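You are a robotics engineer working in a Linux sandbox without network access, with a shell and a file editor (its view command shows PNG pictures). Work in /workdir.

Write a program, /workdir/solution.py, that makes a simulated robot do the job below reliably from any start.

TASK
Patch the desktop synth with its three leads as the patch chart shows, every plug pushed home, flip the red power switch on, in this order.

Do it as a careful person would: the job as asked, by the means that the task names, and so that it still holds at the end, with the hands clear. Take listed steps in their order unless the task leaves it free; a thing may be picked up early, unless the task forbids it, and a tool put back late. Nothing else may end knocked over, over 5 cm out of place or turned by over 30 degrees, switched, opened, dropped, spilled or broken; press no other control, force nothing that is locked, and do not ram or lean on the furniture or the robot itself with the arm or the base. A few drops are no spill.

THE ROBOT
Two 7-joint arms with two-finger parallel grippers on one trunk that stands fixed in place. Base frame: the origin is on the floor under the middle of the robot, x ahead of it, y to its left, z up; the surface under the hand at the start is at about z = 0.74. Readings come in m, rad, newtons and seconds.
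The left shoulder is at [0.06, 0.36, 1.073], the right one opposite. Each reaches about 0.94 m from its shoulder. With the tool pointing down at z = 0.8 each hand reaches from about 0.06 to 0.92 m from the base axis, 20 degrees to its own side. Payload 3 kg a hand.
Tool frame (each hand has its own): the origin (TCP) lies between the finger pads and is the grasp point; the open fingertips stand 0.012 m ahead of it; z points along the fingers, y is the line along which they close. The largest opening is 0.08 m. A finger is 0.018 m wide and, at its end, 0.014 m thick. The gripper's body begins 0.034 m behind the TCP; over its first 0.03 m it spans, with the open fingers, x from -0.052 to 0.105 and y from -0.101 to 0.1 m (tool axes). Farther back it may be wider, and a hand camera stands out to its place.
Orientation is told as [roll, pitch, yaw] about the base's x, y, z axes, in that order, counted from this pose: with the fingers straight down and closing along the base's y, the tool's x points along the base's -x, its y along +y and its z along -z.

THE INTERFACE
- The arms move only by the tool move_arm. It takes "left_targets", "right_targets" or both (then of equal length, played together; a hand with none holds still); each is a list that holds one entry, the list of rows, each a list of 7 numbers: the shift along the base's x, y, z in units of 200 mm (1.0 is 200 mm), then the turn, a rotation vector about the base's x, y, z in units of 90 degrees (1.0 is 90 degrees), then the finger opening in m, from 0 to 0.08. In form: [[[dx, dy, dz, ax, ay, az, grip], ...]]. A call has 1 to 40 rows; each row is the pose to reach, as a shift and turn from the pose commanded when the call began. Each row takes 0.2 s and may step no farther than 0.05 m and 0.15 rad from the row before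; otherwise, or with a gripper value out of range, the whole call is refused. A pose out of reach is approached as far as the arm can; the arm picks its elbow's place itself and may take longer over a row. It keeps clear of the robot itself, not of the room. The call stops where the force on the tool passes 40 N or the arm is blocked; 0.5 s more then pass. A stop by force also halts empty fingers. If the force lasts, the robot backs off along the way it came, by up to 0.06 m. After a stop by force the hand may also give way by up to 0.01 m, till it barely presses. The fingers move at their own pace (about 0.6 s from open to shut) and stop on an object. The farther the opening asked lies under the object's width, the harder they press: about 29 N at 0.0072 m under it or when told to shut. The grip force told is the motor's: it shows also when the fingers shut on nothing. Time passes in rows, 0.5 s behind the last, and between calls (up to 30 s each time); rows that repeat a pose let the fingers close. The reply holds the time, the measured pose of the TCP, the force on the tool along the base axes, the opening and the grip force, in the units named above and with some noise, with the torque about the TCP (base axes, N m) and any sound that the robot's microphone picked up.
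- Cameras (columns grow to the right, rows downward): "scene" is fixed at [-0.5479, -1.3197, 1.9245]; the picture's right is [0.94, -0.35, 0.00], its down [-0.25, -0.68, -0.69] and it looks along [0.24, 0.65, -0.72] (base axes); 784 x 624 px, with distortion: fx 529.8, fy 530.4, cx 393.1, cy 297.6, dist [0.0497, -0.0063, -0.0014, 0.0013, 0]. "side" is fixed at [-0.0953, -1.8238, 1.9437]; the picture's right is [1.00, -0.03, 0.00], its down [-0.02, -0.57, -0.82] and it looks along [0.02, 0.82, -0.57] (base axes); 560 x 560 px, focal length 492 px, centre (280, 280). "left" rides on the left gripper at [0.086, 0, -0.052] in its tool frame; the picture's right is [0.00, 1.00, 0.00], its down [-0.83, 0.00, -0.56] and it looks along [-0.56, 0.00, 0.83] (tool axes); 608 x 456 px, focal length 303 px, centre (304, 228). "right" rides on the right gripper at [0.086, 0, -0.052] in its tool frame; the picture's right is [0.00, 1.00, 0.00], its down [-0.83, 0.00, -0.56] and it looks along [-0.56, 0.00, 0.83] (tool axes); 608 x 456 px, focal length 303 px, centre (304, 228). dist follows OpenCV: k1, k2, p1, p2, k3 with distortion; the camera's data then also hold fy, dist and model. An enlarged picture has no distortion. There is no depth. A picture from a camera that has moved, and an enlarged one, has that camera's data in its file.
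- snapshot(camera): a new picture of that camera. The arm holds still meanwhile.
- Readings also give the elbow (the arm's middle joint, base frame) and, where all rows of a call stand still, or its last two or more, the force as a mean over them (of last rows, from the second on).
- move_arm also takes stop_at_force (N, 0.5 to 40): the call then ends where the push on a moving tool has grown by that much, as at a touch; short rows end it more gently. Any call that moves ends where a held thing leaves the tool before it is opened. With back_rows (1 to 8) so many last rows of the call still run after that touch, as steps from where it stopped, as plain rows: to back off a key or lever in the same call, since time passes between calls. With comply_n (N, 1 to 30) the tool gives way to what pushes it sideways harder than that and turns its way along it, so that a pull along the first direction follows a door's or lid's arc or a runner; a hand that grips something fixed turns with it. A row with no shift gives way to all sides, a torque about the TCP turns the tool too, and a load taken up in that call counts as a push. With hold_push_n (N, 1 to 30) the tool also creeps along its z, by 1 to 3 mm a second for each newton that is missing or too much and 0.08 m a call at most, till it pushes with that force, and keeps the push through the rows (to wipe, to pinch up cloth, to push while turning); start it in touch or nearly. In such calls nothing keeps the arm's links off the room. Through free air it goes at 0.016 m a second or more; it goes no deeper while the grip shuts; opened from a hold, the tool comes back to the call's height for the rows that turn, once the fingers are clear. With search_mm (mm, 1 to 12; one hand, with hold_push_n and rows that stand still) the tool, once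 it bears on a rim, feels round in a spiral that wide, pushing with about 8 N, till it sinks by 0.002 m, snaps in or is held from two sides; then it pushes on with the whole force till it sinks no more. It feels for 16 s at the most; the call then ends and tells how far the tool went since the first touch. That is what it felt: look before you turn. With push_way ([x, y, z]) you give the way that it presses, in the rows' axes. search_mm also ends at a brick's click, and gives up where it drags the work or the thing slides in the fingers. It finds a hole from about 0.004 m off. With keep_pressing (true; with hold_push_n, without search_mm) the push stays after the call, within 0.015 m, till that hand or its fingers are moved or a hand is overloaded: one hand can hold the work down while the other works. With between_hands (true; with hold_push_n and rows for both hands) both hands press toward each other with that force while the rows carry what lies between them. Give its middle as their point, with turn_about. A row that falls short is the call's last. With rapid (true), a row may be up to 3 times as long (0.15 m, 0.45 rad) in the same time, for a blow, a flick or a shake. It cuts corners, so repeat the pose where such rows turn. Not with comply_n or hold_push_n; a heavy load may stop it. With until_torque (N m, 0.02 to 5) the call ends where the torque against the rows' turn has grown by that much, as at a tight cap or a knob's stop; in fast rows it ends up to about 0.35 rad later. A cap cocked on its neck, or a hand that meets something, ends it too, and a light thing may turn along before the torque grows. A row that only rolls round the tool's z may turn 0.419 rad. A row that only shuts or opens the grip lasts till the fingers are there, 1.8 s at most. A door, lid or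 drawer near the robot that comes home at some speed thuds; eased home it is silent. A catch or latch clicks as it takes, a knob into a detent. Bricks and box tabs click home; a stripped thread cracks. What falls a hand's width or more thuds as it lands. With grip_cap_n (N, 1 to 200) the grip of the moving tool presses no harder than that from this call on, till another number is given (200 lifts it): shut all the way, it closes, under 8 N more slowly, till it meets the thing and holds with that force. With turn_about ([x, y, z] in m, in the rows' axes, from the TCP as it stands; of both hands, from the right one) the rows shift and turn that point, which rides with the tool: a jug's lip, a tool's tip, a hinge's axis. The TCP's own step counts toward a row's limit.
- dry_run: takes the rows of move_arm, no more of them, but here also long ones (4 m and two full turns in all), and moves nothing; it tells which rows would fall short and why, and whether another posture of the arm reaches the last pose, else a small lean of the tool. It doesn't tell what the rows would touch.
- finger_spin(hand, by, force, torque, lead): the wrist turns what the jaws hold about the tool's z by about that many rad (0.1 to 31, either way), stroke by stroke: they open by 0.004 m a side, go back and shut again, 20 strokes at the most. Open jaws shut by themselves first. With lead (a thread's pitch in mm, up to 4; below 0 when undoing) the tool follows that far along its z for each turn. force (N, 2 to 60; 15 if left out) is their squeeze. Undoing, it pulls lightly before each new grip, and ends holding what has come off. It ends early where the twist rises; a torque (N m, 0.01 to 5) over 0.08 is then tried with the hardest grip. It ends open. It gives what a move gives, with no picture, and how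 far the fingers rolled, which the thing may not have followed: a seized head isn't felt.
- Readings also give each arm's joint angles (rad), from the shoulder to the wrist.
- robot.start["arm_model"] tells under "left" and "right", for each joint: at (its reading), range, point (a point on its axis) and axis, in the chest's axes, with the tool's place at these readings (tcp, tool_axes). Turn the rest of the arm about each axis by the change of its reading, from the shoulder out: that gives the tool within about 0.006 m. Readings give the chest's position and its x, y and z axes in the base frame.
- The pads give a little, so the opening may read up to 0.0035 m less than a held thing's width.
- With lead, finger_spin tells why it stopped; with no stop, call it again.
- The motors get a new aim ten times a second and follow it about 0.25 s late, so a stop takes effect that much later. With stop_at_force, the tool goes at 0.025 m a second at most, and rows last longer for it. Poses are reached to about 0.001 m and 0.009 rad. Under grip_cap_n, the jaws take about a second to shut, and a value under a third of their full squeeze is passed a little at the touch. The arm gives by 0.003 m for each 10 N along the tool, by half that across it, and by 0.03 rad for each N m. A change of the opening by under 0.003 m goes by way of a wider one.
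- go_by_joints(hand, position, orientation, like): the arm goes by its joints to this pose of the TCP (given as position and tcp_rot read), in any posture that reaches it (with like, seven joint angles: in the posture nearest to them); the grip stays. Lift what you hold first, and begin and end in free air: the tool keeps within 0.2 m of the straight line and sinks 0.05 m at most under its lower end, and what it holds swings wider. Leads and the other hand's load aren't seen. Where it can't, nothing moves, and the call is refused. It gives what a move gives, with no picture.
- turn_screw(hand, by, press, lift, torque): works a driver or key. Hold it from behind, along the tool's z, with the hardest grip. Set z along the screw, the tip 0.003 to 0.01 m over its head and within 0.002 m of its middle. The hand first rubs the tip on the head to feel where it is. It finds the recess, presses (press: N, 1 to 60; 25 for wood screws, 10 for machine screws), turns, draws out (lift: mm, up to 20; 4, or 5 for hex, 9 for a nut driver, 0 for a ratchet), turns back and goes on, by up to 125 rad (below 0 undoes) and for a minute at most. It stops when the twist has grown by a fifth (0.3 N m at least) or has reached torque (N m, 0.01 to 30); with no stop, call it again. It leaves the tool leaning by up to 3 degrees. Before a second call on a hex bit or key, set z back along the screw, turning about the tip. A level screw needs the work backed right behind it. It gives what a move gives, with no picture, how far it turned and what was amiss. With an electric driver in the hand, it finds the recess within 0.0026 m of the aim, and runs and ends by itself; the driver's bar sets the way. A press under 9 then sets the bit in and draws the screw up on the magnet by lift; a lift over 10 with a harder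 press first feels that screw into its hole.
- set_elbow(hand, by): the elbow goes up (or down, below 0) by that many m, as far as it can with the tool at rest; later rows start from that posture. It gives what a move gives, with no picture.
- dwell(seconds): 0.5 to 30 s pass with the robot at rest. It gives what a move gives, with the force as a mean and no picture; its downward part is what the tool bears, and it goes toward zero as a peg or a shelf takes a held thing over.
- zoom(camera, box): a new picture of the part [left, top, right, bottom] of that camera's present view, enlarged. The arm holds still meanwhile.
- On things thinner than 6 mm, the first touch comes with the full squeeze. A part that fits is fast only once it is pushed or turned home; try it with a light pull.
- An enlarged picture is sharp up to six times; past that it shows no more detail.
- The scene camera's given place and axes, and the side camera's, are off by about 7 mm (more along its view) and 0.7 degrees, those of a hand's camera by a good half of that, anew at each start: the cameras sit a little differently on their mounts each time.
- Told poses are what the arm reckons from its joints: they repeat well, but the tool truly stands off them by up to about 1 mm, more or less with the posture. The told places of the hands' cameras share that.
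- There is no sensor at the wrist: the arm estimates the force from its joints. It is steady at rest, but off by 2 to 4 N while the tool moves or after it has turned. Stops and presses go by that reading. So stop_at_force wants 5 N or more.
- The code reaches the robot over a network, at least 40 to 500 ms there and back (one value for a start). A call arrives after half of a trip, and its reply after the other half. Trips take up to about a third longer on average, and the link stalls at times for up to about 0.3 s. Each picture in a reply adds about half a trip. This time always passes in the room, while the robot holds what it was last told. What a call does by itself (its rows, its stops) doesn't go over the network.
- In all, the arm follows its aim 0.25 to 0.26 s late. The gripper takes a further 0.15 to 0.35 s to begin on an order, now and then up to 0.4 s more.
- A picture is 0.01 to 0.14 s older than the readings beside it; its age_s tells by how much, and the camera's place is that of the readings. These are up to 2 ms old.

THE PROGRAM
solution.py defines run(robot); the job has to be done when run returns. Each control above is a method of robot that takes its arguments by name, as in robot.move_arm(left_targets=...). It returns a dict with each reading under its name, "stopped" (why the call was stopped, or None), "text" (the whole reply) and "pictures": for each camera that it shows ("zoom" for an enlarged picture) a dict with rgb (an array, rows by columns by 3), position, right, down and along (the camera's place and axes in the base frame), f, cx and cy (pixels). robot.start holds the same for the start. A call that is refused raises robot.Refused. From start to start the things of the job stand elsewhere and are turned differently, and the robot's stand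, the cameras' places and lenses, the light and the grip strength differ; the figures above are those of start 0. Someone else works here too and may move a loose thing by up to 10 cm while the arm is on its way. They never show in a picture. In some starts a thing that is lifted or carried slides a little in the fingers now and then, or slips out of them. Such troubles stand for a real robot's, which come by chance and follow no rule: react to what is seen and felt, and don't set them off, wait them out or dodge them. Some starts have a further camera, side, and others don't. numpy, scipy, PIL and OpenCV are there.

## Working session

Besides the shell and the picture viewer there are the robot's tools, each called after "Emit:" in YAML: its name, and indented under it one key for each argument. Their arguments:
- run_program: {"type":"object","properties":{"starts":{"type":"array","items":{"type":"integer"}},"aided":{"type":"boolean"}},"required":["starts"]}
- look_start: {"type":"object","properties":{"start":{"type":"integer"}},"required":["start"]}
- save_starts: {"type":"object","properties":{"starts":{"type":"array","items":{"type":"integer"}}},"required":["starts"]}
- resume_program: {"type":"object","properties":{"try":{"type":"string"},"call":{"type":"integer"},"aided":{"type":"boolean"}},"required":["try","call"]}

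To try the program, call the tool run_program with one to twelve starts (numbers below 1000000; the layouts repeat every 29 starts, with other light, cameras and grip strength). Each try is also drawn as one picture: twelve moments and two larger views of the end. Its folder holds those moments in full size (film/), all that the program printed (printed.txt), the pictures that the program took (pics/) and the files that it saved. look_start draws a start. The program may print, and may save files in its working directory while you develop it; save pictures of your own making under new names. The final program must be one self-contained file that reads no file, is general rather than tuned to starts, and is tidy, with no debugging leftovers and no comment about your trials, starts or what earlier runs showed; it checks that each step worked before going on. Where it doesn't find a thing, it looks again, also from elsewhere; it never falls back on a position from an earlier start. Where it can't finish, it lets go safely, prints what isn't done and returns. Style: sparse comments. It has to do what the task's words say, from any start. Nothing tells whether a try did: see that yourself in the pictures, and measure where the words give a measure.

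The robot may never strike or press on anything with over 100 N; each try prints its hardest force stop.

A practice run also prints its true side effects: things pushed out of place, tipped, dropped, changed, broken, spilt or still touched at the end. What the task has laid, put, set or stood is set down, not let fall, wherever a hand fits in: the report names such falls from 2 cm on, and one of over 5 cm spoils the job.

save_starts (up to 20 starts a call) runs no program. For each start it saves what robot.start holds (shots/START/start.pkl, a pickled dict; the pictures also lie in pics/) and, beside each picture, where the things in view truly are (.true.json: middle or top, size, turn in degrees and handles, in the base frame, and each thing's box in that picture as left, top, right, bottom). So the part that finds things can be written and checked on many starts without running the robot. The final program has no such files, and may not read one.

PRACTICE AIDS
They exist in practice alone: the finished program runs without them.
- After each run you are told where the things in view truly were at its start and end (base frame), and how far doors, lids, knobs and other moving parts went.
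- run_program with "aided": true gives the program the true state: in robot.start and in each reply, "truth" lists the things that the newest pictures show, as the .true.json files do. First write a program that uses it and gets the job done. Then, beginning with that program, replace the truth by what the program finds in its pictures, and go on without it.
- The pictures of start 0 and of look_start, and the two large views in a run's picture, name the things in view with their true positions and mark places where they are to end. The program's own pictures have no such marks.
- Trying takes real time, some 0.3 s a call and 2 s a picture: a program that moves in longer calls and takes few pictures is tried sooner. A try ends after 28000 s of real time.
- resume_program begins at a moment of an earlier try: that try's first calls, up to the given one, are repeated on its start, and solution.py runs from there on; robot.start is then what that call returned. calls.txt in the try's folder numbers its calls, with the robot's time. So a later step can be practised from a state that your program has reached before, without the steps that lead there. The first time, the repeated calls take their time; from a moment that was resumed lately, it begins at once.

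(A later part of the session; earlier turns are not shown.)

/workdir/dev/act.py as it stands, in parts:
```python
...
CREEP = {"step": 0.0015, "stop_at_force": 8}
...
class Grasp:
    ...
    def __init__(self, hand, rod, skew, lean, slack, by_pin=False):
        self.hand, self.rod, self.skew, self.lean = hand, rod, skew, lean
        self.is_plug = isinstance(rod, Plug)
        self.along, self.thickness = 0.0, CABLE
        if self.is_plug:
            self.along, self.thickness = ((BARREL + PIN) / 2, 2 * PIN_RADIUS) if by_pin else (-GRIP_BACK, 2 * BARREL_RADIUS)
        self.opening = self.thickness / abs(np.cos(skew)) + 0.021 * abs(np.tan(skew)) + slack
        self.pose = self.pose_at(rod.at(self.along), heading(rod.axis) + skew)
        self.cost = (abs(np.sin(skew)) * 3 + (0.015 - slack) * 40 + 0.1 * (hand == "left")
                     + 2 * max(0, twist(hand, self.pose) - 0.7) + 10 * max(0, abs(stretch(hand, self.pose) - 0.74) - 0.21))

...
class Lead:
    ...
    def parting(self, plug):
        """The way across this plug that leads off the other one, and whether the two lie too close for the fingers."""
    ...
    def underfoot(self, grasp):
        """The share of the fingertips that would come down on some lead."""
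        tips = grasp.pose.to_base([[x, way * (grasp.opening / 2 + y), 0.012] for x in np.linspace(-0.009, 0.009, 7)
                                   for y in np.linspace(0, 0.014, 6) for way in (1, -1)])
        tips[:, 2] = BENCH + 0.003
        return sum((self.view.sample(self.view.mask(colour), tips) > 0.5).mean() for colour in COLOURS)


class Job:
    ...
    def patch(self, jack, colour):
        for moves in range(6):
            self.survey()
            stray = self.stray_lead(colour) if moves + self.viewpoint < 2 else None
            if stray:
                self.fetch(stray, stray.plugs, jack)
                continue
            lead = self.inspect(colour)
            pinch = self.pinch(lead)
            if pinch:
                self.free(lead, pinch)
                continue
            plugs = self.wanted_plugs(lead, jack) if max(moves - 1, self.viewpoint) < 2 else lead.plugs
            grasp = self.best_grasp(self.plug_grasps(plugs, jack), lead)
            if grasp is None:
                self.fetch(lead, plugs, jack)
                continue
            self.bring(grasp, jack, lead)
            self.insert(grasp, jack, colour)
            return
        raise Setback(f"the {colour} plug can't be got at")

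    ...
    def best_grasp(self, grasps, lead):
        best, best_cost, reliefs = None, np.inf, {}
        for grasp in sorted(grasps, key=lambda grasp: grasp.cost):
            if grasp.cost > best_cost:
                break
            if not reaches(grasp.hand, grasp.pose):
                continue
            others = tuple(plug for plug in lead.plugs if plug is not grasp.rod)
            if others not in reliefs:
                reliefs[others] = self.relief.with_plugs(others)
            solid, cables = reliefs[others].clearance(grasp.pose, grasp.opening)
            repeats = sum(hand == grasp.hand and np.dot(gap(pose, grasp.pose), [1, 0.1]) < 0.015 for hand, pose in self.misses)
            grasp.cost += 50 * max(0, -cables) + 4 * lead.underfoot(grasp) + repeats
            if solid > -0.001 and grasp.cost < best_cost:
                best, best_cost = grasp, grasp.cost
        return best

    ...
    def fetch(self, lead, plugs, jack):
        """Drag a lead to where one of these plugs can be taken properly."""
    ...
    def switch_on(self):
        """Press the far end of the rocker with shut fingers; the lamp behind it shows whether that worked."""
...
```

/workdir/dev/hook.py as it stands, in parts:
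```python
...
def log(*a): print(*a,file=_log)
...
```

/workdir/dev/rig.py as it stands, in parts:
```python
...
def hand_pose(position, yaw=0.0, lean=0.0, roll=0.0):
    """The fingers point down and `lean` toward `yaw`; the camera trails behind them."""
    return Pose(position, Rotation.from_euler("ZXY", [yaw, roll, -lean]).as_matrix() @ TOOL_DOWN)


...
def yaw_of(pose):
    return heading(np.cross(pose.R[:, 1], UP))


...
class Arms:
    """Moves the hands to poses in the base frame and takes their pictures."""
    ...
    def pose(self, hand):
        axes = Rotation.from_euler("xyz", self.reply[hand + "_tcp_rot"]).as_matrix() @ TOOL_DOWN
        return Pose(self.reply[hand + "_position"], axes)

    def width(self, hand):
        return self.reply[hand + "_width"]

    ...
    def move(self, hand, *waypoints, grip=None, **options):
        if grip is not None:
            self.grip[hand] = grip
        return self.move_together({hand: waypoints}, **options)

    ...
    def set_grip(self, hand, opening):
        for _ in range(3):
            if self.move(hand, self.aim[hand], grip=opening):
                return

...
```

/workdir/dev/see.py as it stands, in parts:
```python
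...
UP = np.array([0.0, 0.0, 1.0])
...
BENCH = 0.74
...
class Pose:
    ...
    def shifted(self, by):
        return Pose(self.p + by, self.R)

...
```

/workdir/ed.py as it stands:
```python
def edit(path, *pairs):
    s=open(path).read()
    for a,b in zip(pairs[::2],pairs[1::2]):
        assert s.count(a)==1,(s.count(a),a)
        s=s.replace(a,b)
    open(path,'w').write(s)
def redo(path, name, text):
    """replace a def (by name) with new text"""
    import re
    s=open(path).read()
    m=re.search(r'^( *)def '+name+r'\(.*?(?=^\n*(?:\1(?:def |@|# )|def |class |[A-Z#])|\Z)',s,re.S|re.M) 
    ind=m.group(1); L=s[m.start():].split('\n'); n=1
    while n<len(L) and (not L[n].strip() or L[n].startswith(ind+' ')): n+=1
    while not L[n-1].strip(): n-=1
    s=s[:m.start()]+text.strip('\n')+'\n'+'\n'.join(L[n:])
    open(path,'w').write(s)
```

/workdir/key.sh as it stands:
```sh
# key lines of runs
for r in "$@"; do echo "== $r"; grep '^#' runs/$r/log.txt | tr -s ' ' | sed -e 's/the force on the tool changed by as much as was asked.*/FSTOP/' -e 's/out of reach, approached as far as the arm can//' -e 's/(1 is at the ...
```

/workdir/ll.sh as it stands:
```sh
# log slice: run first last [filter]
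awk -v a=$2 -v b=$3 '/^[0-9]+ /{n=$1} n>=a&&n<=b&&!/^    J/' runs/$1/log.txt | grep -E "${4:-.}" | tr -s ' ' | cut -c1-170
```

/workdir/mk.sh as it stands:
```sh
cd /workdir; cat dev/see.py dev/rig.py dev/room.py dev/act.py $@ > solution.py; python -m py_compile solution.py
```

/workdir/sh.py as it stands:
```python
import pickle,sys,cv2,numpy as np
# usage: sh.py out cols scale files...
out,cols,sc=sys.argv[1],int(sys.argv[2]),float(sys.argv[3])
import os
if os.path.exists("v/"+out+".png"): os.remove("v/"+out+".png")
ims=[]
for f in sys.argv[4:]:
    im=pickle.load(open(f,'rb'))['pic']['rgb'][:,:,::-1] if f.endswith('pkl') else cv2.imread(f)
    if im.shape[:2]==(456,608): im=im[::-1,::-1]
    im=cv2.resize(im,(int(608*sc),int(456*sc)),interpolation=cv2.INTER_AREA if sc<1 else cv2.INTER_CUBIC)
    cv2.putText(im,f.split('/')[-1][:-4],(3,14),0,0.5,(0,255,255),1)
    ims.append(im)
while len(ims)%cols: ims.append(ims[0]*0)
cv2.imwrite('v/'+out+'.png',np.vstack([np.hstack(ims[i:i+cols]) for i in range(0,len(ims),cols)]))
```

Emit:
run_program:
  starts: [31,36,37,33,41,42,38]
  aided: true

```text
start 31: the program ran to its end; ended at 849 s after 338 calls; force stops 0; side effects: none; picture: runs/013_start31/film.png
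truly, at the start (base frame, m): yellow synth lead middle [0.562, -0.313, 0.743]; yellow synth plug middle [0.668, -0.259, 0.747], turned -73.0 degrees; yellow synth plug middle [0.68, -0.299, 0.747], turned -73.0 degrees; green synth lead middle [0.524, -0.218, 0.743]; green synth plug middle [0.526, -0.099, 0.747], turned -11.0 degrees; green synth plug middle [0.567, -0.107, 0.747], turned -11.0 degrees; purple synth lead middle [0.64, 0.256, 0.743]; purple synth plug middle [0.744, 0.197, 0.747], turned -130.0 degrees; purple synth plug middle [0.717, 0.165, 0.747], turned -130.0 degrees; red power switch middle [0.779, -0.183, 0.856], turned to -14.0 degrees (shut -14.0, open 14.0); thumb nut middle [0.656, -0.537, 0.892], turned -90.0 degrees; valve guard middle [0.656, -0.605, 0.859], turned -90.0 degrees; valve middle [0.656, -0.579, 0.828], turned -90.0 degrees; thumb nut middle [0.656, -0.673, 0.892], turned -90.0 degrees; scrap tray middle [0.67, -0.425, 0.754], turned -88.0 degrees; milky valve middle [0.656, -0.631, 0.828], turned -90.0 degrees
truly, at the end (base frame, m): yellow synth lead middle [0.633, -0.06, 0.775]; yellow synth plug middle [0.729, -0.132, 0.814], turned -91.0 degrees; yellow synth plug middle [0.73, 0.02, 0.774], turned -90.0 degrees; green synth lead middle [0.618, -0.102, 0.775]; green synth plug middle [0.728, -0.04, 0.774], turned -90.0 degrees; green synth plug middle [0.729, -0.167, 0.814], turned -91.0 degrees; purple synth lead middle [0.63, -0.13, 0.773]; purple synth plug middle [0.729, -0.198, 0.774], turned -91.0 degrees; purple synth plug middle [0.73, -0.07, 0.814], turned -90.0 degrees; red power switch middle [0.78, -0.183, 0.856], turned to 14.0 degrees (shut -14.0, open 14.0); desktop synth cutoff knob middle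 [0.803, -0.127, 0.86], turned to 75.0 degrees (shut -140.0, open 140.0); desktop synth volume knob middle [0.804, -0.075, 0.86], turned to -60.0 degrees (shut -140.0, open 140.0); thumb nut middle [0.656, -0.537, 0.892], turned -90.0 degrees; desktop synth tune knob middle [0.804, 0.035, 0.86], turned to -20.0 degrees (shut -140.0, open 140.0); desktop synth speed knob middle [0.804, -0.02, 0.86], turned to 40.0 degrees (shut -140.0, open 140.0); desktop synth middle [0.798, -0.075, 0.797], turned -90.0 degrees
truly, parts that move: red power switch turns from -14 (shut) to 14 (open) degrees: -14 at the start, -14 to 14 on the way, 14 at the end; desktop synth cutoff knob turns from -140 (shut) to 140 (open) degrees: 75 at the start, 75 to 75 on the way, 75 at the end; desktop synth volume knob turns from -140 (shut) to 140 (open) degrees: -60 at the start, -60 to -60 on the way, -60 at the end; desktop synth tune knob turns from -140 (shut) to 140 (open) degrees: -20 at the start, -20 to -20 on the way, -20 at the end; desktop synth speed knob turns from -140 (shut) to 140 (open) degrees: 40 at the start, 40 to 40 on the way, 40 at the end

start 36: the program ran to its end; ended at 867 s after 396 calls; force stops 1, the hardest at 40 N; side effects: none; picture: runs/013_start36/film.png
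truly, at the start (base frame, m): yellow synth lead middle [0.712, -0.129, 0.743]; yellow synth plug middle [0.83, -0.144, 0.747], turned -107.0 degrees; yellow synth plug middle [0.818, -0.184, 0.747], turned -107.0 degrees; green synth lead middle [0.645, 0.025, 0.743]; green synth plug middle [0.574, 0.12, 0.747], turned 26.0 degrees; green synth plug middle [0.612, 0.139, 0.747], turned 26.0 degrees; purple synth lead middle [0.544, 0.357, 0.743]; purple synth plug middle [0.656, 0.319, 0.747], turned -119.0 degrees; purple synth plug middle [0.636, 0.282, 0.747], turned -119.0 degrees; red power switch middle [0.798, -0.045, 0.856], turned to -14.0 degrees (shut -14.0, open 14.0); thumb nut middle [0.656, -0.387, 0.892], turned -90.0 degrees; desktop synth tune knob middle [0.788, 0.174, 0.86], turned to -20.0 degrees (shut -140.0, open 140.0); desktop synth speed knob middle [0.797, 0.12, 0.86], turned to 40.0 degrees (shut -140.0, open 140.0); desktop synth volume knob middle [0.805, 0.066, 0.86], turned to -60.0 degrees (shut -140.0, open 140.0); valve guard middle [0.656, -0.455, 0.859], turned -90.0 degrees
truly, at the end (base frame, m): yellow synth lead middle [0.671, 0.041, 0.805]; yellow synth plug middle [0.717, 0.148, 0.774], turned 100.0 degrees; yellow synth plug middle [0.74, -0.003, 0.814], turned 64.0 degrees; green synth lead middle [0.627, 0.01, 0.775]; green synth plug middle [0.726, 0.089, 0.774], turned -81.0 degrees; green synth plug middle [0.747, -0.037, 0.814], turned -81.0 degrees; purple synth lead middle [0.642, -0.015, 0.773]; purple synth plug middle [0.751, -0.068, 0.774], turned -82.0 degrees; purple synth plug middle [0.732, 0.059, 0.814], turned -81.0 degrees; red power switch middle [0.799, -0.045, 0.856], turned to 14.0 degrees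 (shut -14.0, open 14.0); thumb nut middle [0.656, -0.387, 0.892], turned -90.0 degrees; valve guard middle [0.656, -0.455, 0.859], turned -90.0 degrees; desktop synth tune knob middle [0.789, 0.174, 0.86], turned to -20.0 degrees (shut -140.0, open 140.0); valve middle [0.656, -0.429, 0.828], turned -90.0 degrees; desktop synth speed knob middle [0.797, 0.12, 0.86], turned to 40.0 degrees (shut -140.0, open 140.0); thumb nut middle [0.656, -0.523, 0.892], turned -90.0 degrees
truly, parts that move: red power switch turns from -14 (shut) to 14 (open) degrees: -14 at the start, -14 to 14 on the way, 14 at the end; desktop synth tune knob turns from -140 (shut) to 140 (open) degrees: -20 at the start, -20 to -20 on the way, -20 at the end; desktop synth speed knob turns from -140 (shut) to 140 (open) degrees: 40 at the start, 40 to 40 on the way, 40 at the end; desktop synth volume knob turns from -140 (shut) to 140 (open) degrees: -60 at the start, -60 to -60 on the way, -60 at the end; desktop synth cutoff knob turns from -140 (shut) to 140 (open) degrees: 75 at the start, 75 to 75 on the way, 75 at the end

start 37: the program ran to its end; ended at 712 s after 319 calls; force stops 0; side effects: none; picture: runs/013_start37/film.png
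truly, at the start (base frame, m): yellow synth lead middle [0.69, -0.257, 0.743]; yellow synth plug middle [0.785, -0.205, 0.747], turned -55.0 degrees; yellow synth plug middle [0.809, -0.239, 0.747], turned -55.0 degrees; green synth lead middle [0.557, -0.062, 0.743]; green synth plug middle [0.557, 0.057, 0.747], turned -10.0 degrees; green synth plug middle [0.598, 0.049, 0.747], turned -10.0 degrees; purple synth lead middle [0.656, 0.243, 0.743]; purple synth plug middle [0.775, 0.253, 0.747], turned -96.0 degrees; purple synth plug middle [0.771, 0.211, 0.747], turned -96.0 degrees; red power switch middle [0.765, -0.096, 0.856], turned to -14.0 degrees (shut -14.0, open 14.0); desktop synth tune knob middle [0.774, 0.124, 0.86], turned to -20.0 degrees (shut -140.0, open 140.0); desktop synth speed knob middle [0.778, 0.069, 0.86], turned to 40.0 degrees (shut -140.0, open 140.0); thumb nut middle [0.656, -0.437, 0.892], turned -90.0 degrees; desktop synth volume knob middle [0.782, 0.014, 0.86], turned to -60.0 degrees (shut -140.0, open 140.0); desktop synth cutoff knob middle [0.785, -0.038, 0.86], turned to 75.0 degrees (shut -140.0, open 140.0); valve guard middle [0.656, -0.505, 0.859], turned -90.0 degrees
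truly, at the end (base frame, m): yellow synth lead middle [0.61, 0.015, 0.789]; yellow synth plug middle [0.712, -0.049, 0.814], turned -86.0 degrees; yellow synth plug middle [0.701, 0.103, 0.774], turned -85.0 degrees; green synth lead middle [0.599, -0.028, 0.775]; green synth plug middle [0.704, 0.043, 0.774], turned -86.0 degrees; green synth plug middle [0.715, -0.084, 0.814], turned -86.0 degrees; purple synth lead middle [0.612, -0.054, 0.774]; purple synth plug middle [0.716, -0.115, 0.774], turned -87.0 degrees; purple synth plug middle [0.707, 0.013, 0.814], turned -85.0 degrees; red power switch middle [0.766, -0.096, 0.856], turned to 13.9 degrees (shut -14.0, open 14.0); thumb nut middle [0.656, -0.437, 0.892], turned -90.0 degrees; desktop synth tune knob middle [0.774, 0.124, 0.86], turned to -20.0 degrees (shut -140.0, open 140.0); valve guard middle [0.656, -0.505, 0.859], turned -90.0 degrees; desktop synth speed knob middle [0.778, 0.069, 0.86], turned to 40.0 degrees (shut -140.0, open 140.0); valve middle [0.656, -0.479, 0.828], turned -90.0 degrees; scrap tray middle [0.671, -0.325, 0.754], turned -88.0 degrees
truly, parts that move: red power switch turns from -14 (shut) to 14 (open) degrees: -14 at the start, -14 to 13.9 on the way, 13.9 at the end; desktop synth tune knob turns from -140 (shut) to 140 (open) degrees: -20 at the start, -20 to -20 on the way, -20 at the end; desktop synth speed knob turns from -140 (shut) to 140 (open) degrees: 40 at the start, 40 to 40 on the way, 40 at the end; desktop synth volume knob turns from -140 (shut) to 140 (open) degrees: -60 at the start, -60 to -60 on the way, -60 at the end; desktop synth cutoff knob turns from -140 (shut) to 140 (open) degrees: 75 at the start, 75 to 75 on the way, 75 at the end

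start 33: the program ran to its end; ended at 718 s after 337 calls; force stops 0; side effects: none; picture: runs/013_start33/film.png
truly, at the start (base frame, m): yellow synth lead middle [0.672, -0.184, 0.743]; yellow synth plug middle [0.789, -0.163, 0.747], turned -90.0 degrees; yellow synth plug middle [0.789, -0.205, 0.747], turned -90.0 degrees; green synth lead middle [0.642, -0.074, 0.743]; green synth plug middle [0.591, 0.033, 0.747], turned 16.0 degrees; green synth plug middle [0.631, 0.045, 0.747], turned 16.0 degrees; purple synth lead middle [0.619, 0.297, 0.743]; purple synth plug middle [0.733, 0.264, 0.747], turned -116.0 degrees; purple synth plug middle [0.714, 0.226, 0.747], turned -116.0 degrees; red power switch middle [0.741, -0.083, 0.856], turned to -14.0 degrees (shut -14.0, open 14.0); desktop synth tune knob middle [0.775, 0.134, 0.86], turned to -20.0 degrees (shut -140.0, open 140.0); thumb nut middle [0.656, -0.437, 0.892], turned -90.0 degrees; desktop synth speed knob middle [0.773, 0.079, 0.86], turned to 40.0 degrees (shut -140.0, open 140.0); desktop synth volume knob middle [0.77, 0.024, 0.86], turned to -60.0 degrees (shut -140.0, open 140.0); valve guard middle [0.656, -0.505, 0.859], turned -90.0 degrees; desktop synth cutoff knob middle [0.768, -0.028, 0.86], turned to 75.0 degrees (shut -140.0, open 140.0)
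truly, at the end (base frame, m): yellow synth lead middle [0.601, 0.046, 0.775]; yellow synth plug middle [0.694, -0.03, 0.814], turned -93.0 degrees; yellow synth plug middle [0.701, 0.122, 0.774], turned -92.0 degrees; green synth lead middle [0.584, 0.005, 0.774]; green synth plug middle [0.697, 0.062, 0.774], turned -92.0 degrees; green synth plug middle [0.691, -0.065, 0.814], turned -93.0 degrees; purple synth lead middle [0.594, -0.023, 0.773]; purple synth plug middle [0.69, -0.096, 0.774], turned -93.0 degrees; purple synth plug middle [0.695, 0.032, 0.814], turned -92.0 degrees; red power switch middle [0.742, -0.083, 0.856], turned to 14.0 degrees (shut -14.0, open 14.0); thumb nut middle [0.656, -0.437, 0.892], turned -90.0 degrees; desktop synth tune knob middle [0.775, 0.134, 0.86], turned to -20.0 degrees (shut -140.0, open 140.0); desktop synth speed knob middle [0.773, 0.079, 0.86], turned to 40.0 degrees (shut -140.0, open 140.0); valve guard middle [0.656, -0.505, 0.859], turned -90.0 degrees; valve middle [0.656, -0.479, 0.828], turned -90.0 degrees; desktop synth cutoff knob middle [0.768, -0.028, 0.86], turned to 75.0 degrees (shut -140.0, open 140.0)
truly, parts that move: red power switch turns from -14 (shut) to 14 (open) degrees: -14 at the start, -14 to 14 on the way, 14 at the end; desktop synth tune knob turns from -140 (shut) to 140 (open) degrees: -20 at the start, -20 to -20 on the way, -20 at the end; desktop synth speed knob turns from -140 (shut) to 140 (open) degrees: 40 at the start, 40 to 40 on the way, 40 at the end; desktop synth volume knob turns from -140 (shut) to 140 (open) degrees: -60 at the start, -60 to -60 on the way, -60 at the end; desktop synth cutoff knob turns from -140 (shut) to 140 (open) degrees: 75 at the start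, 75 to 75 on the way, 75 at the end

start 41: the program ran to its end; ended at 742 s after 311 calls; force stops 0; side effects: none; picture: runs/013_start41/film.png
truly, at the start (base frame, m): yellow synth lead middle [0.608, -0.234, 0.743]; yellow synth plug middle [0.721, -0.196, 0.747], turned -82.0 degrees; yellow synth plug middle [0.727, -0.237, 0.747], turned -82.0 degrees; green synth lead middle [0.63, 0.002, 0.743]; green synth plug middle [0.607, 0.119, 0.747], turned 1.0 degrees; green synth plug middle [0.649, 0.12, 0.747], turned 1.0 degrees; purple synth lead middle [0.759, 0.303, 0.743]; purple synth plug middle [0.878, 0.291, 0.747], turned -106.0 degrees; purple synth plug middle [0.866, 0.25, 0.747], turned -106.0 degrees; red power switch middle [0.809, -0.061, 0.856], turned to -14.0 degrees (shut -14.0, open 14.0); thumb nut middle [0.656, -0.437, 0.892], turned -90.0 degrees; desktop synth tune knob middle [0.853, 0.154, 0.86], turned to -20.0 degrees (shut -140.0, open 140.0); valve guard middle [0.656, -0.505, 0.859], turned -90.0 degrees; scrap tray middle [0.67, -0.325, 0.754], turned -88.0 degrees; desktop synth speed knob middle [0.848, 0.1, 0.86], turned to 40.0 degrees (shut -140.0, open 140.0); desktop synth cutoff knob middle [0.838, -0.007, 0.86], turned to 75.0 degrees (shut -140.0, open 140.0)
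truly, at the end (base frame, m): yellow synth lead middle [0.673, 0.073, 0.777]; yellow synth plug middle [0.763, -0.007, 0.814], turned -95.0 degrees; yellow synth plug middle [0.778, 0.145, 0.774], turned -94.0 degrees; green synth lead middle [0.655, 0.029, 0.778]; green synth plug middle [0.772, 0.086, 0.774], turned -94.0 degrees; green synth plug middle [0.762, -0.042, 0.814], turned -95.0 degrees; purple synth lead middle [0.664, 0.0, 0.779]; purple synth plug middle [0.758, -0.072, 0.774], turned -95.0 degrees; purple synth plug middle [0.77, 0.056, 0.814], turned -94.0 degrees; red power switch middle [0.811, -0.061, 0.856], turned to 13.8 degrees (shut -14.0, open 14.0); thumb nut middle [0.656, -0.437, 0.892], turned -90.0 degrees; valve guard middle [0.656, -0.505, 0.859], turned -90.0 degrees; desktop synth tune knob middle [0.853, 0.154, 0.86], turned to -20.0 degrees (shut -140.0, open 140.0); valve middle [0.656, -0.479, 0.828], turned -90.0 degrees; scrap tray middle [0.67, -0.325, 0.754], turned -88.0 degrees; desktop synth speed knob middle [0.848, 0.099, 0.86], turned to 40.0 degrees (shut -140.0, open 140.0)
truly, parts that move: red power switch turns from -14 (shut) to 14 (open) degrees: -14 at the start, -14 to 14 on the way, 13.8 at the end; desktop synth tune knob turns from -140 (shut) to 140 (open) degrees: -20 at the start, -20 to -20 on the way, -20 at the end; desktop synth speed knob turns from -140 (shut) to 140 (open) degrees: 40 at the start, 40 to 40 on the way, 40 at the end; desktop synth cutoff knob turns from -140 (shut) to 140 (open) degrees: 75 at the start, 75 to 75 on the way, 75 at the end; desktop synth volume knob turns from -140 (shut) to 140 (open) degrees: -60 at the start, -60 to -60 on the way, -60 at the end; preamp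 gain knob turns from -140 (shut) to 140 (open) degrees: -140 at the start, -140 to -140 on the way, -140 at the end

start 42: the program ran to its end; ended at 763 s after 310 calls; force stops 0; side effects: none; picture: runs/013_start42/film.png
truly, at the start (base frame, m): yellow synth lead middle [0.596, -0.098, 0.743]; yellow synth plug middle [0.715, -0.099, 0.747], turned -100.0 degrees; yellow synth plug middle [0.707, -0.14, 0.747], turned -100.0 degrees; green synth lead middle [0.665, 0.068, 0.743]; green synth plug middle [0.617, 0.177, 0.747], turned 14.0 degrees; green synth plug middle [0.658, 0.187, 0.747], turned 14.0 degrees; purple synth lead middle [0.586, 0.315, 0.743]; purple synth plug middle [0.693, 0.366, 0.747], turned -75.0 degrees; purple synth plug middle [0.705, 0.326, 0.747], turned -74.0 degrees; red power switch middle [0.746, -0.021, 0.856], turned to -14.0 degrees (shut -14.0, open 14.0); thumb nut middle [0.606, -0.387, 0.892], turned -90.0 degrees; desktop synth tune knob middle [0.774, 0.197, 0.86], turned to -20.0 degrees (shut -140.0, open 140.0); desktop synth speed knob middle [0.773, 0.142, 0.86], turned to 40.0 degrees (shut -140.0, open 140.0); desktop synth volume knob middle [0.772, 0.087, 0.86], turned to -60.0 degrees (shut -140.0, open 140.0); valve guard middle [0.606, -0.455, 0.859], turned -90.0 degrees
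truly, at the end (base frame, m): yellow synth lead middle [0.601, 0.103, 0.775]; yellow synth plug middle [0.698, 0.03, 0.814], turned -91.0 degrees; yellow synth plug middle [0.7, 0.182, 0.774], turned -90.0 degrees; green synth lead middle [0.587, 0.061, 0.775]; green synth plug middle [0.699, 0.123, 0.774], turned -91.0 degrees; green synth plug middle [0.697, -0.005, 0.814], turned -91.0 degrees; purple synth lead middle [0.598, 0.033, 0.773]; purple synth plug middle [0.696, -0.036, 0.774], turned -92.0 degrees; purple synth plug middle [0.698, 0.092, 0.814], turned -90.0 degrees; red power switch middle [0.747, -0.021, 0.856], turned to 14.0 degrees (shut -14.0, open 14.0); thumb nut middle [0.606, -0.387, 0.892], turned -90.0 degrees; valve guard middle [0.606, -0.455, 0.859], turned -90.0 degrees; valve middle [0.606, -0.429, 0.828], turned -90.0 degrees; desktop synth tune knob middle [0.774, 0.197, 0.86], turned to -20.0 degrees (shut -140.0, open 140.0); desktop synth speed knob middle [0.773, 0.142, 0.86], turned to 40.0 degrees (shut -140.0, open 140.0); thumb nut middle [0.606, -0.523, 0.892], turned -90.0 degrees
truly, parts that move: red power switch turns from -14 (shut) to 14 (open) degrees: -14 at the start, -14 to 14 on the way, 14 at the end; desktop synth tune knob turns from -140 (shut) to 140 (open) degrees: -20 at the start, -20 to -20 on the way, -20 at the end; desktop synth speed knob turns from -140 (shut) to 140 (open) degrees: 40 at the start, 40 to 40 on the way, 40 at the end; desktop synth volume knob turns from -140 (shut) to 140 (open) degrees: -60 at the start, -60 to -60 on the way, -60 at the end; desktop synth cutoff knob turns from -140 (shut) to 140 (open) degrees: 75 at the start, 75 to 75 on the way, 75 at the end; preamp gain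 knob turns from -140 (shut) to 140 (open) degrees: -140 at the start, -140 to -140 on the way, -140 at the end

start 38: the program ran to its end; ended at 738 s after 342 calls; force stops 0; side effects: none; picture: runs/013_start38/film.png
truly, at the start (base frame, m): yellow synth lead middle [0.654, -0.315, 0.743]; yellow synth plug middle [0.742, -0.271, 0.747], turned -49.0 degrees; yellow synth plug middle [0.77, -0.303, 0.747], turned -49.0 degrees; green synth lead middle [0.66, -0.158, 0.743]; green synth plug middle [0.588, -0.064, 0.747], turned 27.0 degrees; green synth plug middle [0.625, -0.045, 0.747], turned 27.0 degrees; purple synth lead middle [0.617, 0.22, 0.743]; purple synth plug middle [0.73, 0.255, 0.747], turned -83.0 degrees; purple synth plug middle [0.735, 0.213, 0.747], turned -83.0 degrees; red power switch middle [0.724, -0.122, 0.857], turned to -14.0 degrees (shut -14.0, open 14.0); desktop synth tune knob middle [0.784, 0.089, 0.86], turned to -20.0 degrees (shut -140.0, open 140.0); desktop synth speed knob middle [0.775, 0.035, 0.86], turned to 40.0 degrees (shut -140.0, open 140.0); desktop synth volume knob middle [0.766, -0.019, 0.86], turned to -60.0 degrees (shut -140.0, open 140.0); thumb nut middle [0.606, -0.487, 0.892], turned -90.0 degrees
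truly, at the end (base frame, m): yellow synth lead middle [0.6, 0.025, 0.792]; yellow synth plug middle [0.684, -0.065, 0.814], turned -100.0 degrees; yellow synth plug middle [0.707, 0.086, 0.774], turned -98.0 degrees; green synth lead middle [0.579, -0.031, 0.778]; green synth plug middle [0.698, 0.027, 0.774], turned -99.0 degrees; green synth plug middle [0.677, -0.099, 0.814], turned -99.0 degrees; purple synth lead middle [0.583, -0.047, 0.777]; purple synth plug middle [0.673, -0.13, 0.774], turned -100.0 degrees; purple synth plug middle [0.694, -0.003, 0.814], turned -99.0 degrees; red power switch middle [0.725, -0.122, 0.856], turned to 13.9 degrees (shut -14.0, open 14.0); thumb nut middle [0.606, -0.487, 0.892], turned -90.0 degrees; desktop synth cutoff knob middle [0.758, -0.071, 0.86], turned to 75.0 degrees (shut -140.0, open 140.0); desktop synth tune knob middle [0.784, 0.089, 0.86], turned to -20.0 degrees (shut -140.0, open 140.0); desktop synth speed knob middle [0.775, 0.035, 0.86], turned to 40.0 degrees (shut -140.0, open 140.0); scrap tray middle [0.621, -0.387, 0.754], turned -94.0 degrees; desktop synth volume knob middle [0.766, -0.02, 0.86], turned to -60.0 degrees (shut -140.0, open 140.0)
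truly, parts that move: red power switch turns from -14 (shut) to 14 (open) degrees: -14 at the start, -14 to 14 on the way, 13.9 at the end; desktop synth tune knob turns from -140 (shut) to 140 (open) degrees: -20 at the start, -20 to -20 on the way, -20 at the end; desktop synth speed knob turns from -140 (shut) to 140 (open) degrees: 40 at the start, 40 to 40 on the way, 40 at the end; desktop synth volume knob turns from -140 (shut) to 140 (open) degrees: -60 at the start, -60 to -60 on the way, -60 at the end; desktop synth cutoff knob turns from -140 (shut) to 140 (open) degrees: 75 at the start, 75 to 75 on the way, 75 at the end
```

```bash
cd /workdir; cat > k2.sh <<'E'
# only the unusual lines
for r in "$@"; do sh key.sh $r | grep -vE 'push<insert|switch_on.*click|inspect .* cable|best_grasp -> None|resting_place|open_place|best_grasp' | cut -c1-130; echo "fetches $(grep -c 'pick<fetch [lr]' runs/$r/log.txt) snaps $(grep -c 'heard.*snap' runs/$r/log.txt)"; done
E
sh k2.sh 013_start31 013_start36 013_start37 013_start33 013_start41 013_start42 013_start38
```

```text
== 013_start31
113 out  0.0009 0.0027 0.0008 0.0026
140 put_down<fetch !! ["stopped in row 7 (left hand): FSTOP
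322 out  0.0006 -0.0016 -0.0019 0.0001 0.0000 -0.0002
fetches 2 snaps 6
== 013_start36
70 pick<fetch !! ['stopped in row 1 (right hand): the force on the tool passed its limit at 40 N (the readings are from after the 
91 straddle<pick !! ["stopped in row 11 (right hand): FSTOP
96 SETBACK the yellow lead isn't in the fingers check_hold<pick
186 straddle<pick !! ["stopped in row 7 (right hand): FSTOP
190 SETBACK the hand met something straddle<pick
202 straddle<pick !! ["stopped in row 7 (left hand): FSTOP
206 SETBACK the hand met something straddle<pick
215 straddle<pick !! ["stopped in row 7 (right hand): FSTOP
219 SETBACK the hand met something straddle<pick
228 straddle<pick !! ["stopped in row 8 (right hand): FSTOP
232 SETBACK the hand met something straddle<pick
242 straddle<pick !! ["stopped in row 8 (left hand): FSTOP
246 SETBACK the hand met something straddle<pick
380 out  0.0004 -0.0002 0.0001 0.0031 -0.0002 0.0006 0.0005 -0.0004 0.0002 -0.0004 -0.0004 0.0005
fetches 3 snaps 6
== 013_start37
73 put_down<fetch !! ["stopped in row 7 (right hand): FSTOP
303 out  0.0001 -0.0017 -0.0004 0.0037 -0.0002 -0.0003 0.0002 -0.0018 -0.0001 -0.0001 -0.0003 -0.0003
fetches 2 snaps 6
== 013_start33
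153 out  -0.0016 0.0048 -0.0012 0.0047
321 out  -0.0016 -0.0017 -0.0016 0.0009 0.0010 -0.0001
fetches 2 snaps 6
== 013_start41
294 out  -0.0018 -0.0016 0.0001 0.0036 -0.0003 0.0011 -0.0011 -0.0020 0.0003 0.0000 -0.0005 0.0012
fetches 2 snaps 6
== 013_start42
291 out  -0.0019 -0.0017 -0.0004 -0.0001 -0.0001 -0.0002
fetches 1 snaps 6
== 013_start38
24 t36 pinch -> R[6, -139, 2]180/0
50 t103 pinch -> R[3, -137, 2]-180/-0
88 bring<patch !! ["stopped in row 29 (right hand): FSTOP
182 enter<insert !! ["stopped in row 13 (left hand): FSTOP
184 t444 enter left FILTER OUT -> False
326 out  -0.0020 0.0001 -0.0012 0.0009 -0.0001 -0.0003
fetches 0 snaps 6
```

```bash
cd /workdir && sh key.sh 013_start36 | sed -n '3,200p' | grep -v 'push<' | cut -c1-120 | awk '$1<300'; ls runs/013_start36/p*.pkl | tail -14 | tr '\n' ' '; sh ll.sh 013_start36 365 400 'T yellow' | tail -2
```

```text
62 t118 inspect yellow -> yellow ['P[31, -244, 7]-27/0', 'P[50, -207, 7]-26/0'] cable21
62 t118 best_grasp -> None
62 t118 best_grasp -> G(right R[-86, -194, 2]159/-0 skew180 lean0 op20 c1.0)
62 t118 open_place OSC OUT -> 0.1267 [-249, -140, 12]-21
62 t118 best_grasp -> G(right R[-86, -194, 2]159/-0 skew180 lean0 op20 c1.0)
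62 t118 open_place OSC OUT -> 0.1267 [-249, -140, 12]-21
70 pick<fetch !! ['stopped in row 1 (right hand): the force on the tool passed its limit at 40 N (the readings are from 
84 t172 inspect yellow -> yellow ['P[-133, -193, 7]-26/0', 'P[-124, -161, 7]5/0'] cable19
84 t172 best_grasp -> G(right P[-124, -161, 7]5/0 skew30 lean30 op34 c1.8)
91 straddle<pick !! ["stopped in row 11 (right hand): FSTOP
96 SETBACK the yellow lead isn't in the fingers check_hold<pick
100 t210 inspect yellow -> yellow ['P[-119, -141, 7]25/5', 'P[-113, -205, 7]-20/0'] cable17
139 t306 inspect purple -> purple ['P[-75, 245, 6]-38/0', 'P[-49, 279, 6]-38/0'] cable22
179 t412 inspect purple -> purple ['P[-128, -238, 6]-52/0'] cable22
180 t412 inspect yellow -> yellow ['P[-179, 128, 7]144/-0'] cable7
181 t412 inspect green -> green ['P[-45, 17, 7]14/0'] cable19
181 t412 best_grasp -> G(right P[-45, 17, 7]14/0 skew10 lean30 op32 c1.7)
186 straddle<pick !! ["stopped in row 7 (right hand): FSTOP
190 SETBACK the hand met something straddle<pick
194 t444 inspect purple -> purple ['P[-128, -238, 7]-53/0'] cable25
195 t444 inspect yellow -> yellow ['P[-179, 128, 7]143/-0'] cable15
196 t444 inspect green -> green ['P[-44, 16, 7]17/1'] cable17
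196 t444 best_grasp -> G(left P[-44, 16, 7]17/1 skew10 lean30 op32 c2.2)
202 straddle<pick !! ["stopped in row 7 (left hand): FSTOP
206 SETBACK the hand met something straddle<pick
210 t476 inspect green -> green ['P[-44, 16, 6]17/0'] cable20
210 t476 best_grasp -> G(right P[-44, 16, 6]17/0 skew0 lean18 op20 c2.3)
215 straddle<pick !! ["stopped in row 7 (right hand): FSTOP
219 SETBACK the hand met something straddle<pick
223 t508 inspect green -> green ['P[-44, 16, 7]16/0'] cable20
223 t508 best_grasp -> G(right P[-44, 16, 7]16/0 skew10 lean30 op32 c2.9)
228 straddle<pick !! ["stopped in row 8 (right hand): FSTOP
232 SETBACK the hand met something straddle<pick
236 t539 inspect green -> green ['P[-44, 16, 7]17/1'] cable19
236 t539 best_grasp -> G(left P[-44, 16, 7]17/1 skew10 lean30 op32 c3.2)
242 straddle<pick !! ["stopped in row 8 (left hand): FSTOP
246 SETBACK the hand met something straddle<pick
252 t576 inspect green -> green ['P[-44, 16, 7]17/-0'] cable20
252 t576 best_grasp -> None
252 t576 best_grasp -> G(right R[-93, 1, 2]3/0 skew0 lean0 op20 c0.6)
252 t576 resting_place green -> [-160, -25, 12]3
271 t619 inspect green -> green ['P[-122, -73, 6]-59/1'] cable21
271 t619 best_grasp -> G(left P[-122, -73, 6]-59/1 skew0 lean30 op20 c0.4)
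runs/013_start36/p355.pkl runs/013_start36/p356.pkl runs/013_start36/p357.pkl runs/013_start36/p360.pkl runs/013_start36/p369.pkl runs/013_start36/p370.pkl runs/013_start36/p374.pkl runs/013_start36/p377.pkl runs/013_start36/p378.pkl runs/013_start36/p380.pkl runs/013_start36/p383.pkl runs/013_start36/p384.pkl runs/013_start36/p386.pkl runs/013_start36/p395.pkl  T yellow [([0.717, 0.148, 0.774], -170.0, 0), ([0.74, -0.003, 0.814], 153.0, 0)]
 T yellow [([0.717, 0.148, 0.774], -170.0, 0), ([0.74, -0.003, 0.814], 154.0, 0)]
```

```bash
cd /workdir && R=runs/013_start36; python sh.py a 3 0.7 $R/p084.pkl $R/p100.pkl $R/p181.pkl $R/p185.pkl $R/p374.pkl $R/p380.pkl; sh ll.sh 013_start36 104 116 | cut -c1-120
```

```text
104 zoom right straddle<pick
105 t226 straddle<pick r [ 632.2 -109.9 772.2] [ 0. -30.1 33.8] F [-0.1, -0.6, -0.6] w28.2
106 t228 straddle<pick r [ 631.8 -110.5 756.1] [ 0. -30. 33.8] F [-0.7, 2.3, 0.5] w28.2
107 t229 pick<bring r [ 631.8 -110.5 756.2] [ 0. -30. 33.8] F [-0.8, 2.3, 0.7] w12.3
 T yellow [([0.652, -0.098, 0.749], -145.0, 4), ([0.669, -0.167, 0.747], 169.0, 0)]
108 t232 bring<patch r [ 636.5 -106.4 795.1] [ 0. -30. 33.8] F [0.9, -1.7, -2.2] w12.3
 T yellow [([0.656, -0.093, 0.788], -146.0, 4), ([0.668, -0.168, 0.751], 156.0, -14)]
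109 t233 bring<patch r [ 626.3 -108.2 812.4] [ 0.3 -10.1 33.8] F [1.3, -1.6, 1.0] w12.3
 T yellow [([0.643, -0.097, 0.797], -149.0, -16), ([0.646, -0.164, 0.762], 155.0, -33)]
110 t242 bring<patch r [ 626.1 -108.8 1010.9] [ 0.1 -10.1 17.7] F [-1.9, 1.1, 0.6] w12.3
 T yellow [([0.645, -0.103, 0.996], -165.0, -16), ([0.554, -0.164, 0.811], 56.0, -80)]
111 t247 bring<patch r [ 626.1 -108.8 1119. ] [ 0.1 -10.2 9.2] F [0.1, -2.3, 0.0] w12.3
 T yellow [([0.646, -0.106, 1.104], -174.0, -16), ([0.549, -0.15, 0.914], 45.0, -81)]
112 t256 bring<patch r [ 594.8 85.9 1120.1] [ 0.1 -10.2 9.2] F [-0.2, 2.1, 1.8] w12.3
 T yellow [([0.615, 0.089, 1.105], -174.0, -16), ([0.518, 0.049, 0.91], 43.0, -82)]
113 t260 bring<patch r [ 578.5 188.8 1119.7] [ 0.1 -10.2 9.3] F [1.6, -0.6, -1.0] w12.3
 T yellow [([0.599, 0.192, 1.104], -174.0, -16), ([0.503, 0.151, 0.91], 43.0, -81)]
114 t266 bring<patch r [627.3 135.3 889.5] [ 0. -30.2 9. ] F [1.6, 0.5, -0.8] w12.3
 T yellow [([0.651, 0.139, 0.882], -170.0, 4), ([0.546, 0.133, 0.775], 83.0, -66)]
115 snapshot right confirm_synth<insert
116 t269 insert<patch l [605.6 323. 959.9] [ 0.2 -30.1 -80.8] F [0.2, 0.6, -0.3] w80.1
 T yellow [([0.651, 0.139, 0.882], -170.0, 4), ([0.546, 0.133, 0.775], 84.0, -67)]Traceback (most recent call last):
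  File "/workdir/sh.py", line 8, in <module>
    im=pickle.load(open(f,'rb'))['pic']['rgb'][:,:,::-1] if f.endswith('pkl') else cv2.imread(f)
                   ~~~~^^^^^^^^
FileNotFoundError: [Errno 2] No such file or directory: 'runs/013_start36/p185.pkl'
```

View /workdir/v/a.png

```text
The path /workdir/v/a.png does not exist. Please provide a valid path.
```

```bash
cd /workdir && R=runs/013_start36; python sh.py a 3 0.7 $R/p084.pkl $R/p100.pkl $R/p181.pkl $R/p184.pkl $R/p374.pkl $R/p380.pkl
```

```text
(no output)
```

View /workdir/v/a.png

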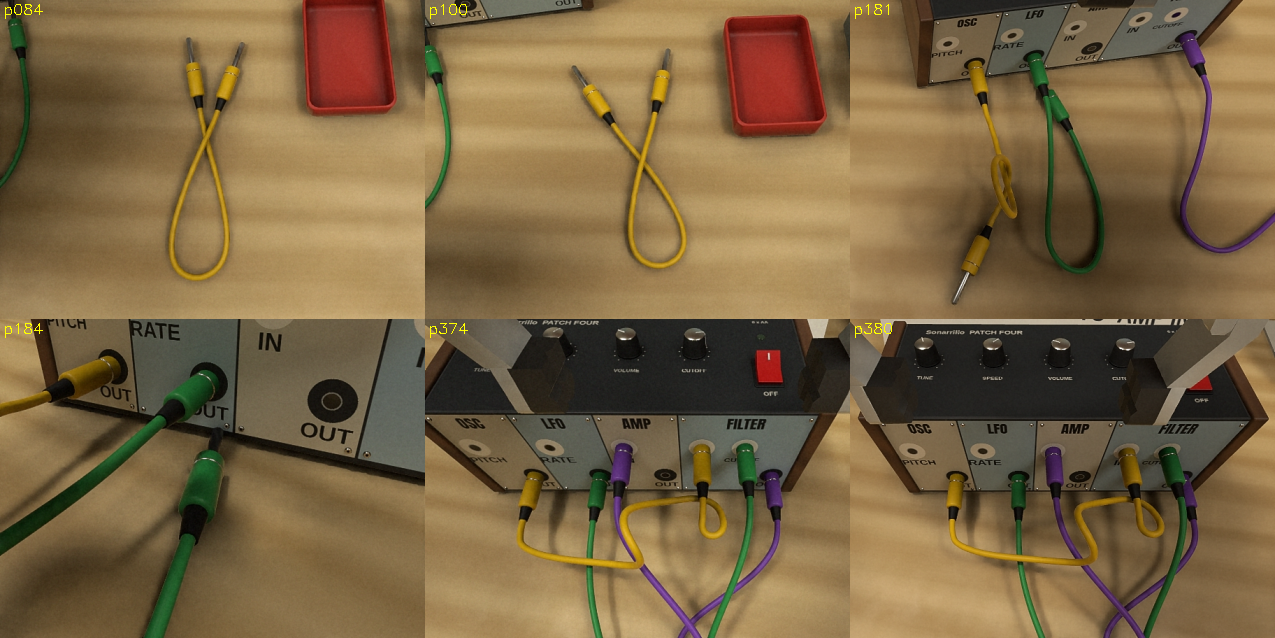

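```bash
cd /workdir && cat > dg.py <<'E'
import glob,re,sys
for f in sorted(glob.glob('runs/0*/log.txt')):
    if f[5:8]<sys.argv[1]: continue
    L=[l for l in open(f) if not l.startswith('    ')]
    for i,l in enumerate(L):
        if 'best_grasp -> G' in l and ('inspect' in L[i-1] ) and float(re.search(r' c([\d.]+)\)',l)[1])>0.55:
            out=next((x for x in L[i+1:] if 'SETBACK' in x or ' enter ' in x),'')
            print(f[5:-8],l.split()[1],L[i-1].split()[4],l.split('G(')[1].strip(),'|',' '.join(out.split()[3:])[:40])
E
python dg.py 008
```

```text
008_start9 265 purple left P[-28, 256, 7]19/0 skew-10 lean30 op32 c0.6) | enter left FILTER OUT -> True
009_start11 54 yellow right P[30, -256, 7]-5/1 skew20 lean30 op36 c1.0) | enter right OSC OUT -> True
009_start2 195 purple left P[-170, -228, 6]-111/0 skew0 lean30 op28 c0.6) | enter left AMP IN -> True
009_start4 91 yellow right P[-123, -241, 6]2/0 skew30 lean30 op42 c1.7) | enter right OSC OUT -> True
009_start5 56 yellow right P[18, -256, 7]-11/0 skew20 lean30 op36 c1.0) | enter right OSC OUT -> True
009_start9 99 yellow right P[259, -260, 9]72/0 skew30 lean30 op42 c1.5) | enter right OSC OUT -> True
009_start9 133 purple left P[-61, 206, 8]37/0 skew-20 lean30 op36 c1.1) | enter left FILTER OUT -> True
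012_start12 118 purple left P[71, 250, 7]-11/0 skew-20 lean30 op36 c1.1) | enter left FILTER OUT -> True
012_start12 226 yellow right P[-236, 257, 6]109/0 skew-10 lean30 op32 c0.9) | enter right FILTER IN -> True
012_start3 261 purple right P[-171, -246, 7]-172/0 skew-20 lean30 op36 c1.6) | enter right AMP IN -> True
012_start8 160 purple left P[67, 241, 7]-9/0 skew-30 lean30 op42 c1.6) | enter left FILTER OUT -> True
012_start9 112 yellow right P[111, -287, 10]51/0 skew30 lean30 op42 c1.5) | enter right OSC OUT -> True
012_start9 309 yellow right P[-239, 264, 6]147/0 skew-10 lean30 op32 c0.9) | enter right FILTER IN -> True
013_start36 84 yellow right P[-124, -161, 7]5/0 skew30 lean30 op34 c1.8) | the yellow lead isn't in the fingers che
013_start36 181 green right P[-45, 17, 7]14/0 skew10 lean30 op32 c1.7) | the hand met something straddle<pick
013_start36 196 green left P[-44, 16, 7]17/1 skew10 lean30 op32 c2.2) | the hand met something straddle<pick
013_start36 210 green right P[-44, 16, 6]17/0 skew0 lean18 op20 c2.3) | the hand met something straddle<pick
013_start36 223 green right P[-44, 16, 7]16/0 skew10 lean30 op32 c2.9) | the hand met something straddle<pick
013_start36 236 green left P[-44, 16, 7]17/1 skew10 lean30 op32 c3.2) | the hand met something straddle<pick
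013_start36 340 yellow right P[-178, 128, 7]143/0 skew0 lean18 op28 c0.7) | enter right FILTER IN -> True
013_start37 140 purple left P[69, 239, 6]-10/0 skew-30 lean30 op42 c1.6) | enter left FILTER OUT -> True
013_start37 185 green right P[-46, 2, 7]7/0 skew0 lean30 op20 c1.0) | enter right FILTER CUTOFF -> True
013_start38 119 yellow right P[112, -286, 7]51/0 skew30 lean30 op42 c1.5) | enter right OSC OUT -> True
013_start38 285 yellow right P[-244, 253, 7]148/0 skew0 lean30 op28 c0.7) | enter right FILTER IN -> True
013_start41 116 purple left P[71, 250, 7]-11/0 skew-20 lean30 op36 c1.2) | enter left FILTER OUT -> True
013_start41 179 green left P[-114, -94, 7]-44/0 skew0 lean30 op28 c0.6) | enter left FILTER CUTOFF -> True
013_start41 250 yellow right P[-216, 253, 7]104/0 skew-10 lean30 op32 c0.9) | enter right FILTER IN -> True
```

```bash
cd /workdir && python - <<'E'
from ed import *
A='dev/act.py'
edit(A,'''            grasp.cost += 50 * max(0, -cables) + 4 * lead.underfoot(grasp) + repeats
''','''            hemmed_in = grasp.along < 0 and lead.parting(grasp.rod)[1]
            grasp.risk = 50 * max(0, -cables) + 4 * lead.underfoot(grasp) + repeats + hemmed_in
            grasp.cost += grasp.risk
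''','''            if grasp is None:
                self.fetch(lead, plugs, jack)
''','''            if grasp is None or (grasp.risk > 0.9 and moves == 0 and self.viewpoint % 3 < 2):
                self.fetch(lead, plugs, jack)
''','''        self.cost = (abs(np.sin(skew))''','''        self.risk = 0.0
        self.cost = (abs(np.sin(skew))''')
E
sh ll.sh 013_start36 68 73
cat > dev/e6.py <<'E'

def run(robot):
    A=Arms(robot); h='right'; p0=A.aim[h]; yaw=yaw_of(p0)
    def roll(): 
        return [round(t['yaw']) for t in A.reply['truth'] if t['name']=='yellow synth plug']
    spot=p0.p.copy()
    for lean,dz,mode in ((0,0,0),(0,-.0015,0),(30,0,0),(0,0,1),(15,0,0),(0,0.001,0)):
        l=np.radians(lean); out=[]
        for off in (0,0.003,-0.003,0.002,-0.002):
            z=BENCH+0.012*np.cos(l)+0.0095*np.sin(l)-0.0003+dz
            P=hand_pose([*spot[:2],z],yaw,l).shifted(off*p0.R[:,1])
            A.move(h,P.shifted(0.01*UP),grip=0.02,step=0.005,settle=2); A.move(h,P,**CREEP)
            z=A.pose(h).p[2]; f=A.reply[h+'_ft_force'][2]
            if mode: A.move(h,A.aim[h],grip=0.0065)
            ok=A.move(h,A.aim[h],grip=0.0)
            out.append('%.1f/%.0f w%.1f%s %s'%(z*1000-750,f,A.width(h)*1000,'' if ok else ' STOP',roll()[:1]))
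            A.set_grip(h,0.02); A.move(h,A.aim[h].shifted(0.01*UP),step=0.005)
        print(lean,dz,mode,' | '.join(out))
E
sh mk.sh dev/e6.py
```

```text
68 t135 straddle<pick r [ 685.3 -148.1 767.4] [ 0. 0. -12.] F [0.8, 0.6, -0.1] w19.6
69 t138 straddle<pick r [ 685.9 -148.1 752.3] [ 0. 0. -12.] F [-1.8, 0.9, 3.3] w19.8
70 t139 pick<fetch r [ 685.6 -148.1 752.4] [ 0.1 0. -12.1] F [0.0, 1.0, 0.7] w13.9
# 70 pick<fetch !! ['stopped in row 1 (right hand): the force on the tool passed its limit at 40 N (the readings are from after the stop); the commanded pose is now the m
 T yellow [([0.83, -0.144, 0.747], -17.0, 0), ([0.819, -0.184, 0.747], -18.0, 0)]
71 t140 pick<fetch r [ 685.6 -148.1 752.5] [ 0.1 -0.1 -12.1] F [-0.7, 0.6, 0.6] w3.7
72 t142 put_down<fetch r [ 685.7 -148. 795.1] [ 0.1 0. -12. ] F [0.4, -1.8, -0.4] w3.7
 T yellow [([0.831, -0.138, 0.747], -12.0, 0), ([0.816, -0.178, 0.753], 3.0, -16)]
73 t150 put_down<fetch r [ 524.4 -173.3 794.8] [ 0.1 -0.1 -12. ] F [-0.9, 1.2, -0.3] w3.7
 T yellow [([0.673, -0.141, 0.747], -1.0, 0), ([0.656, -0.192, 0.753], 10.0, -16)]
```

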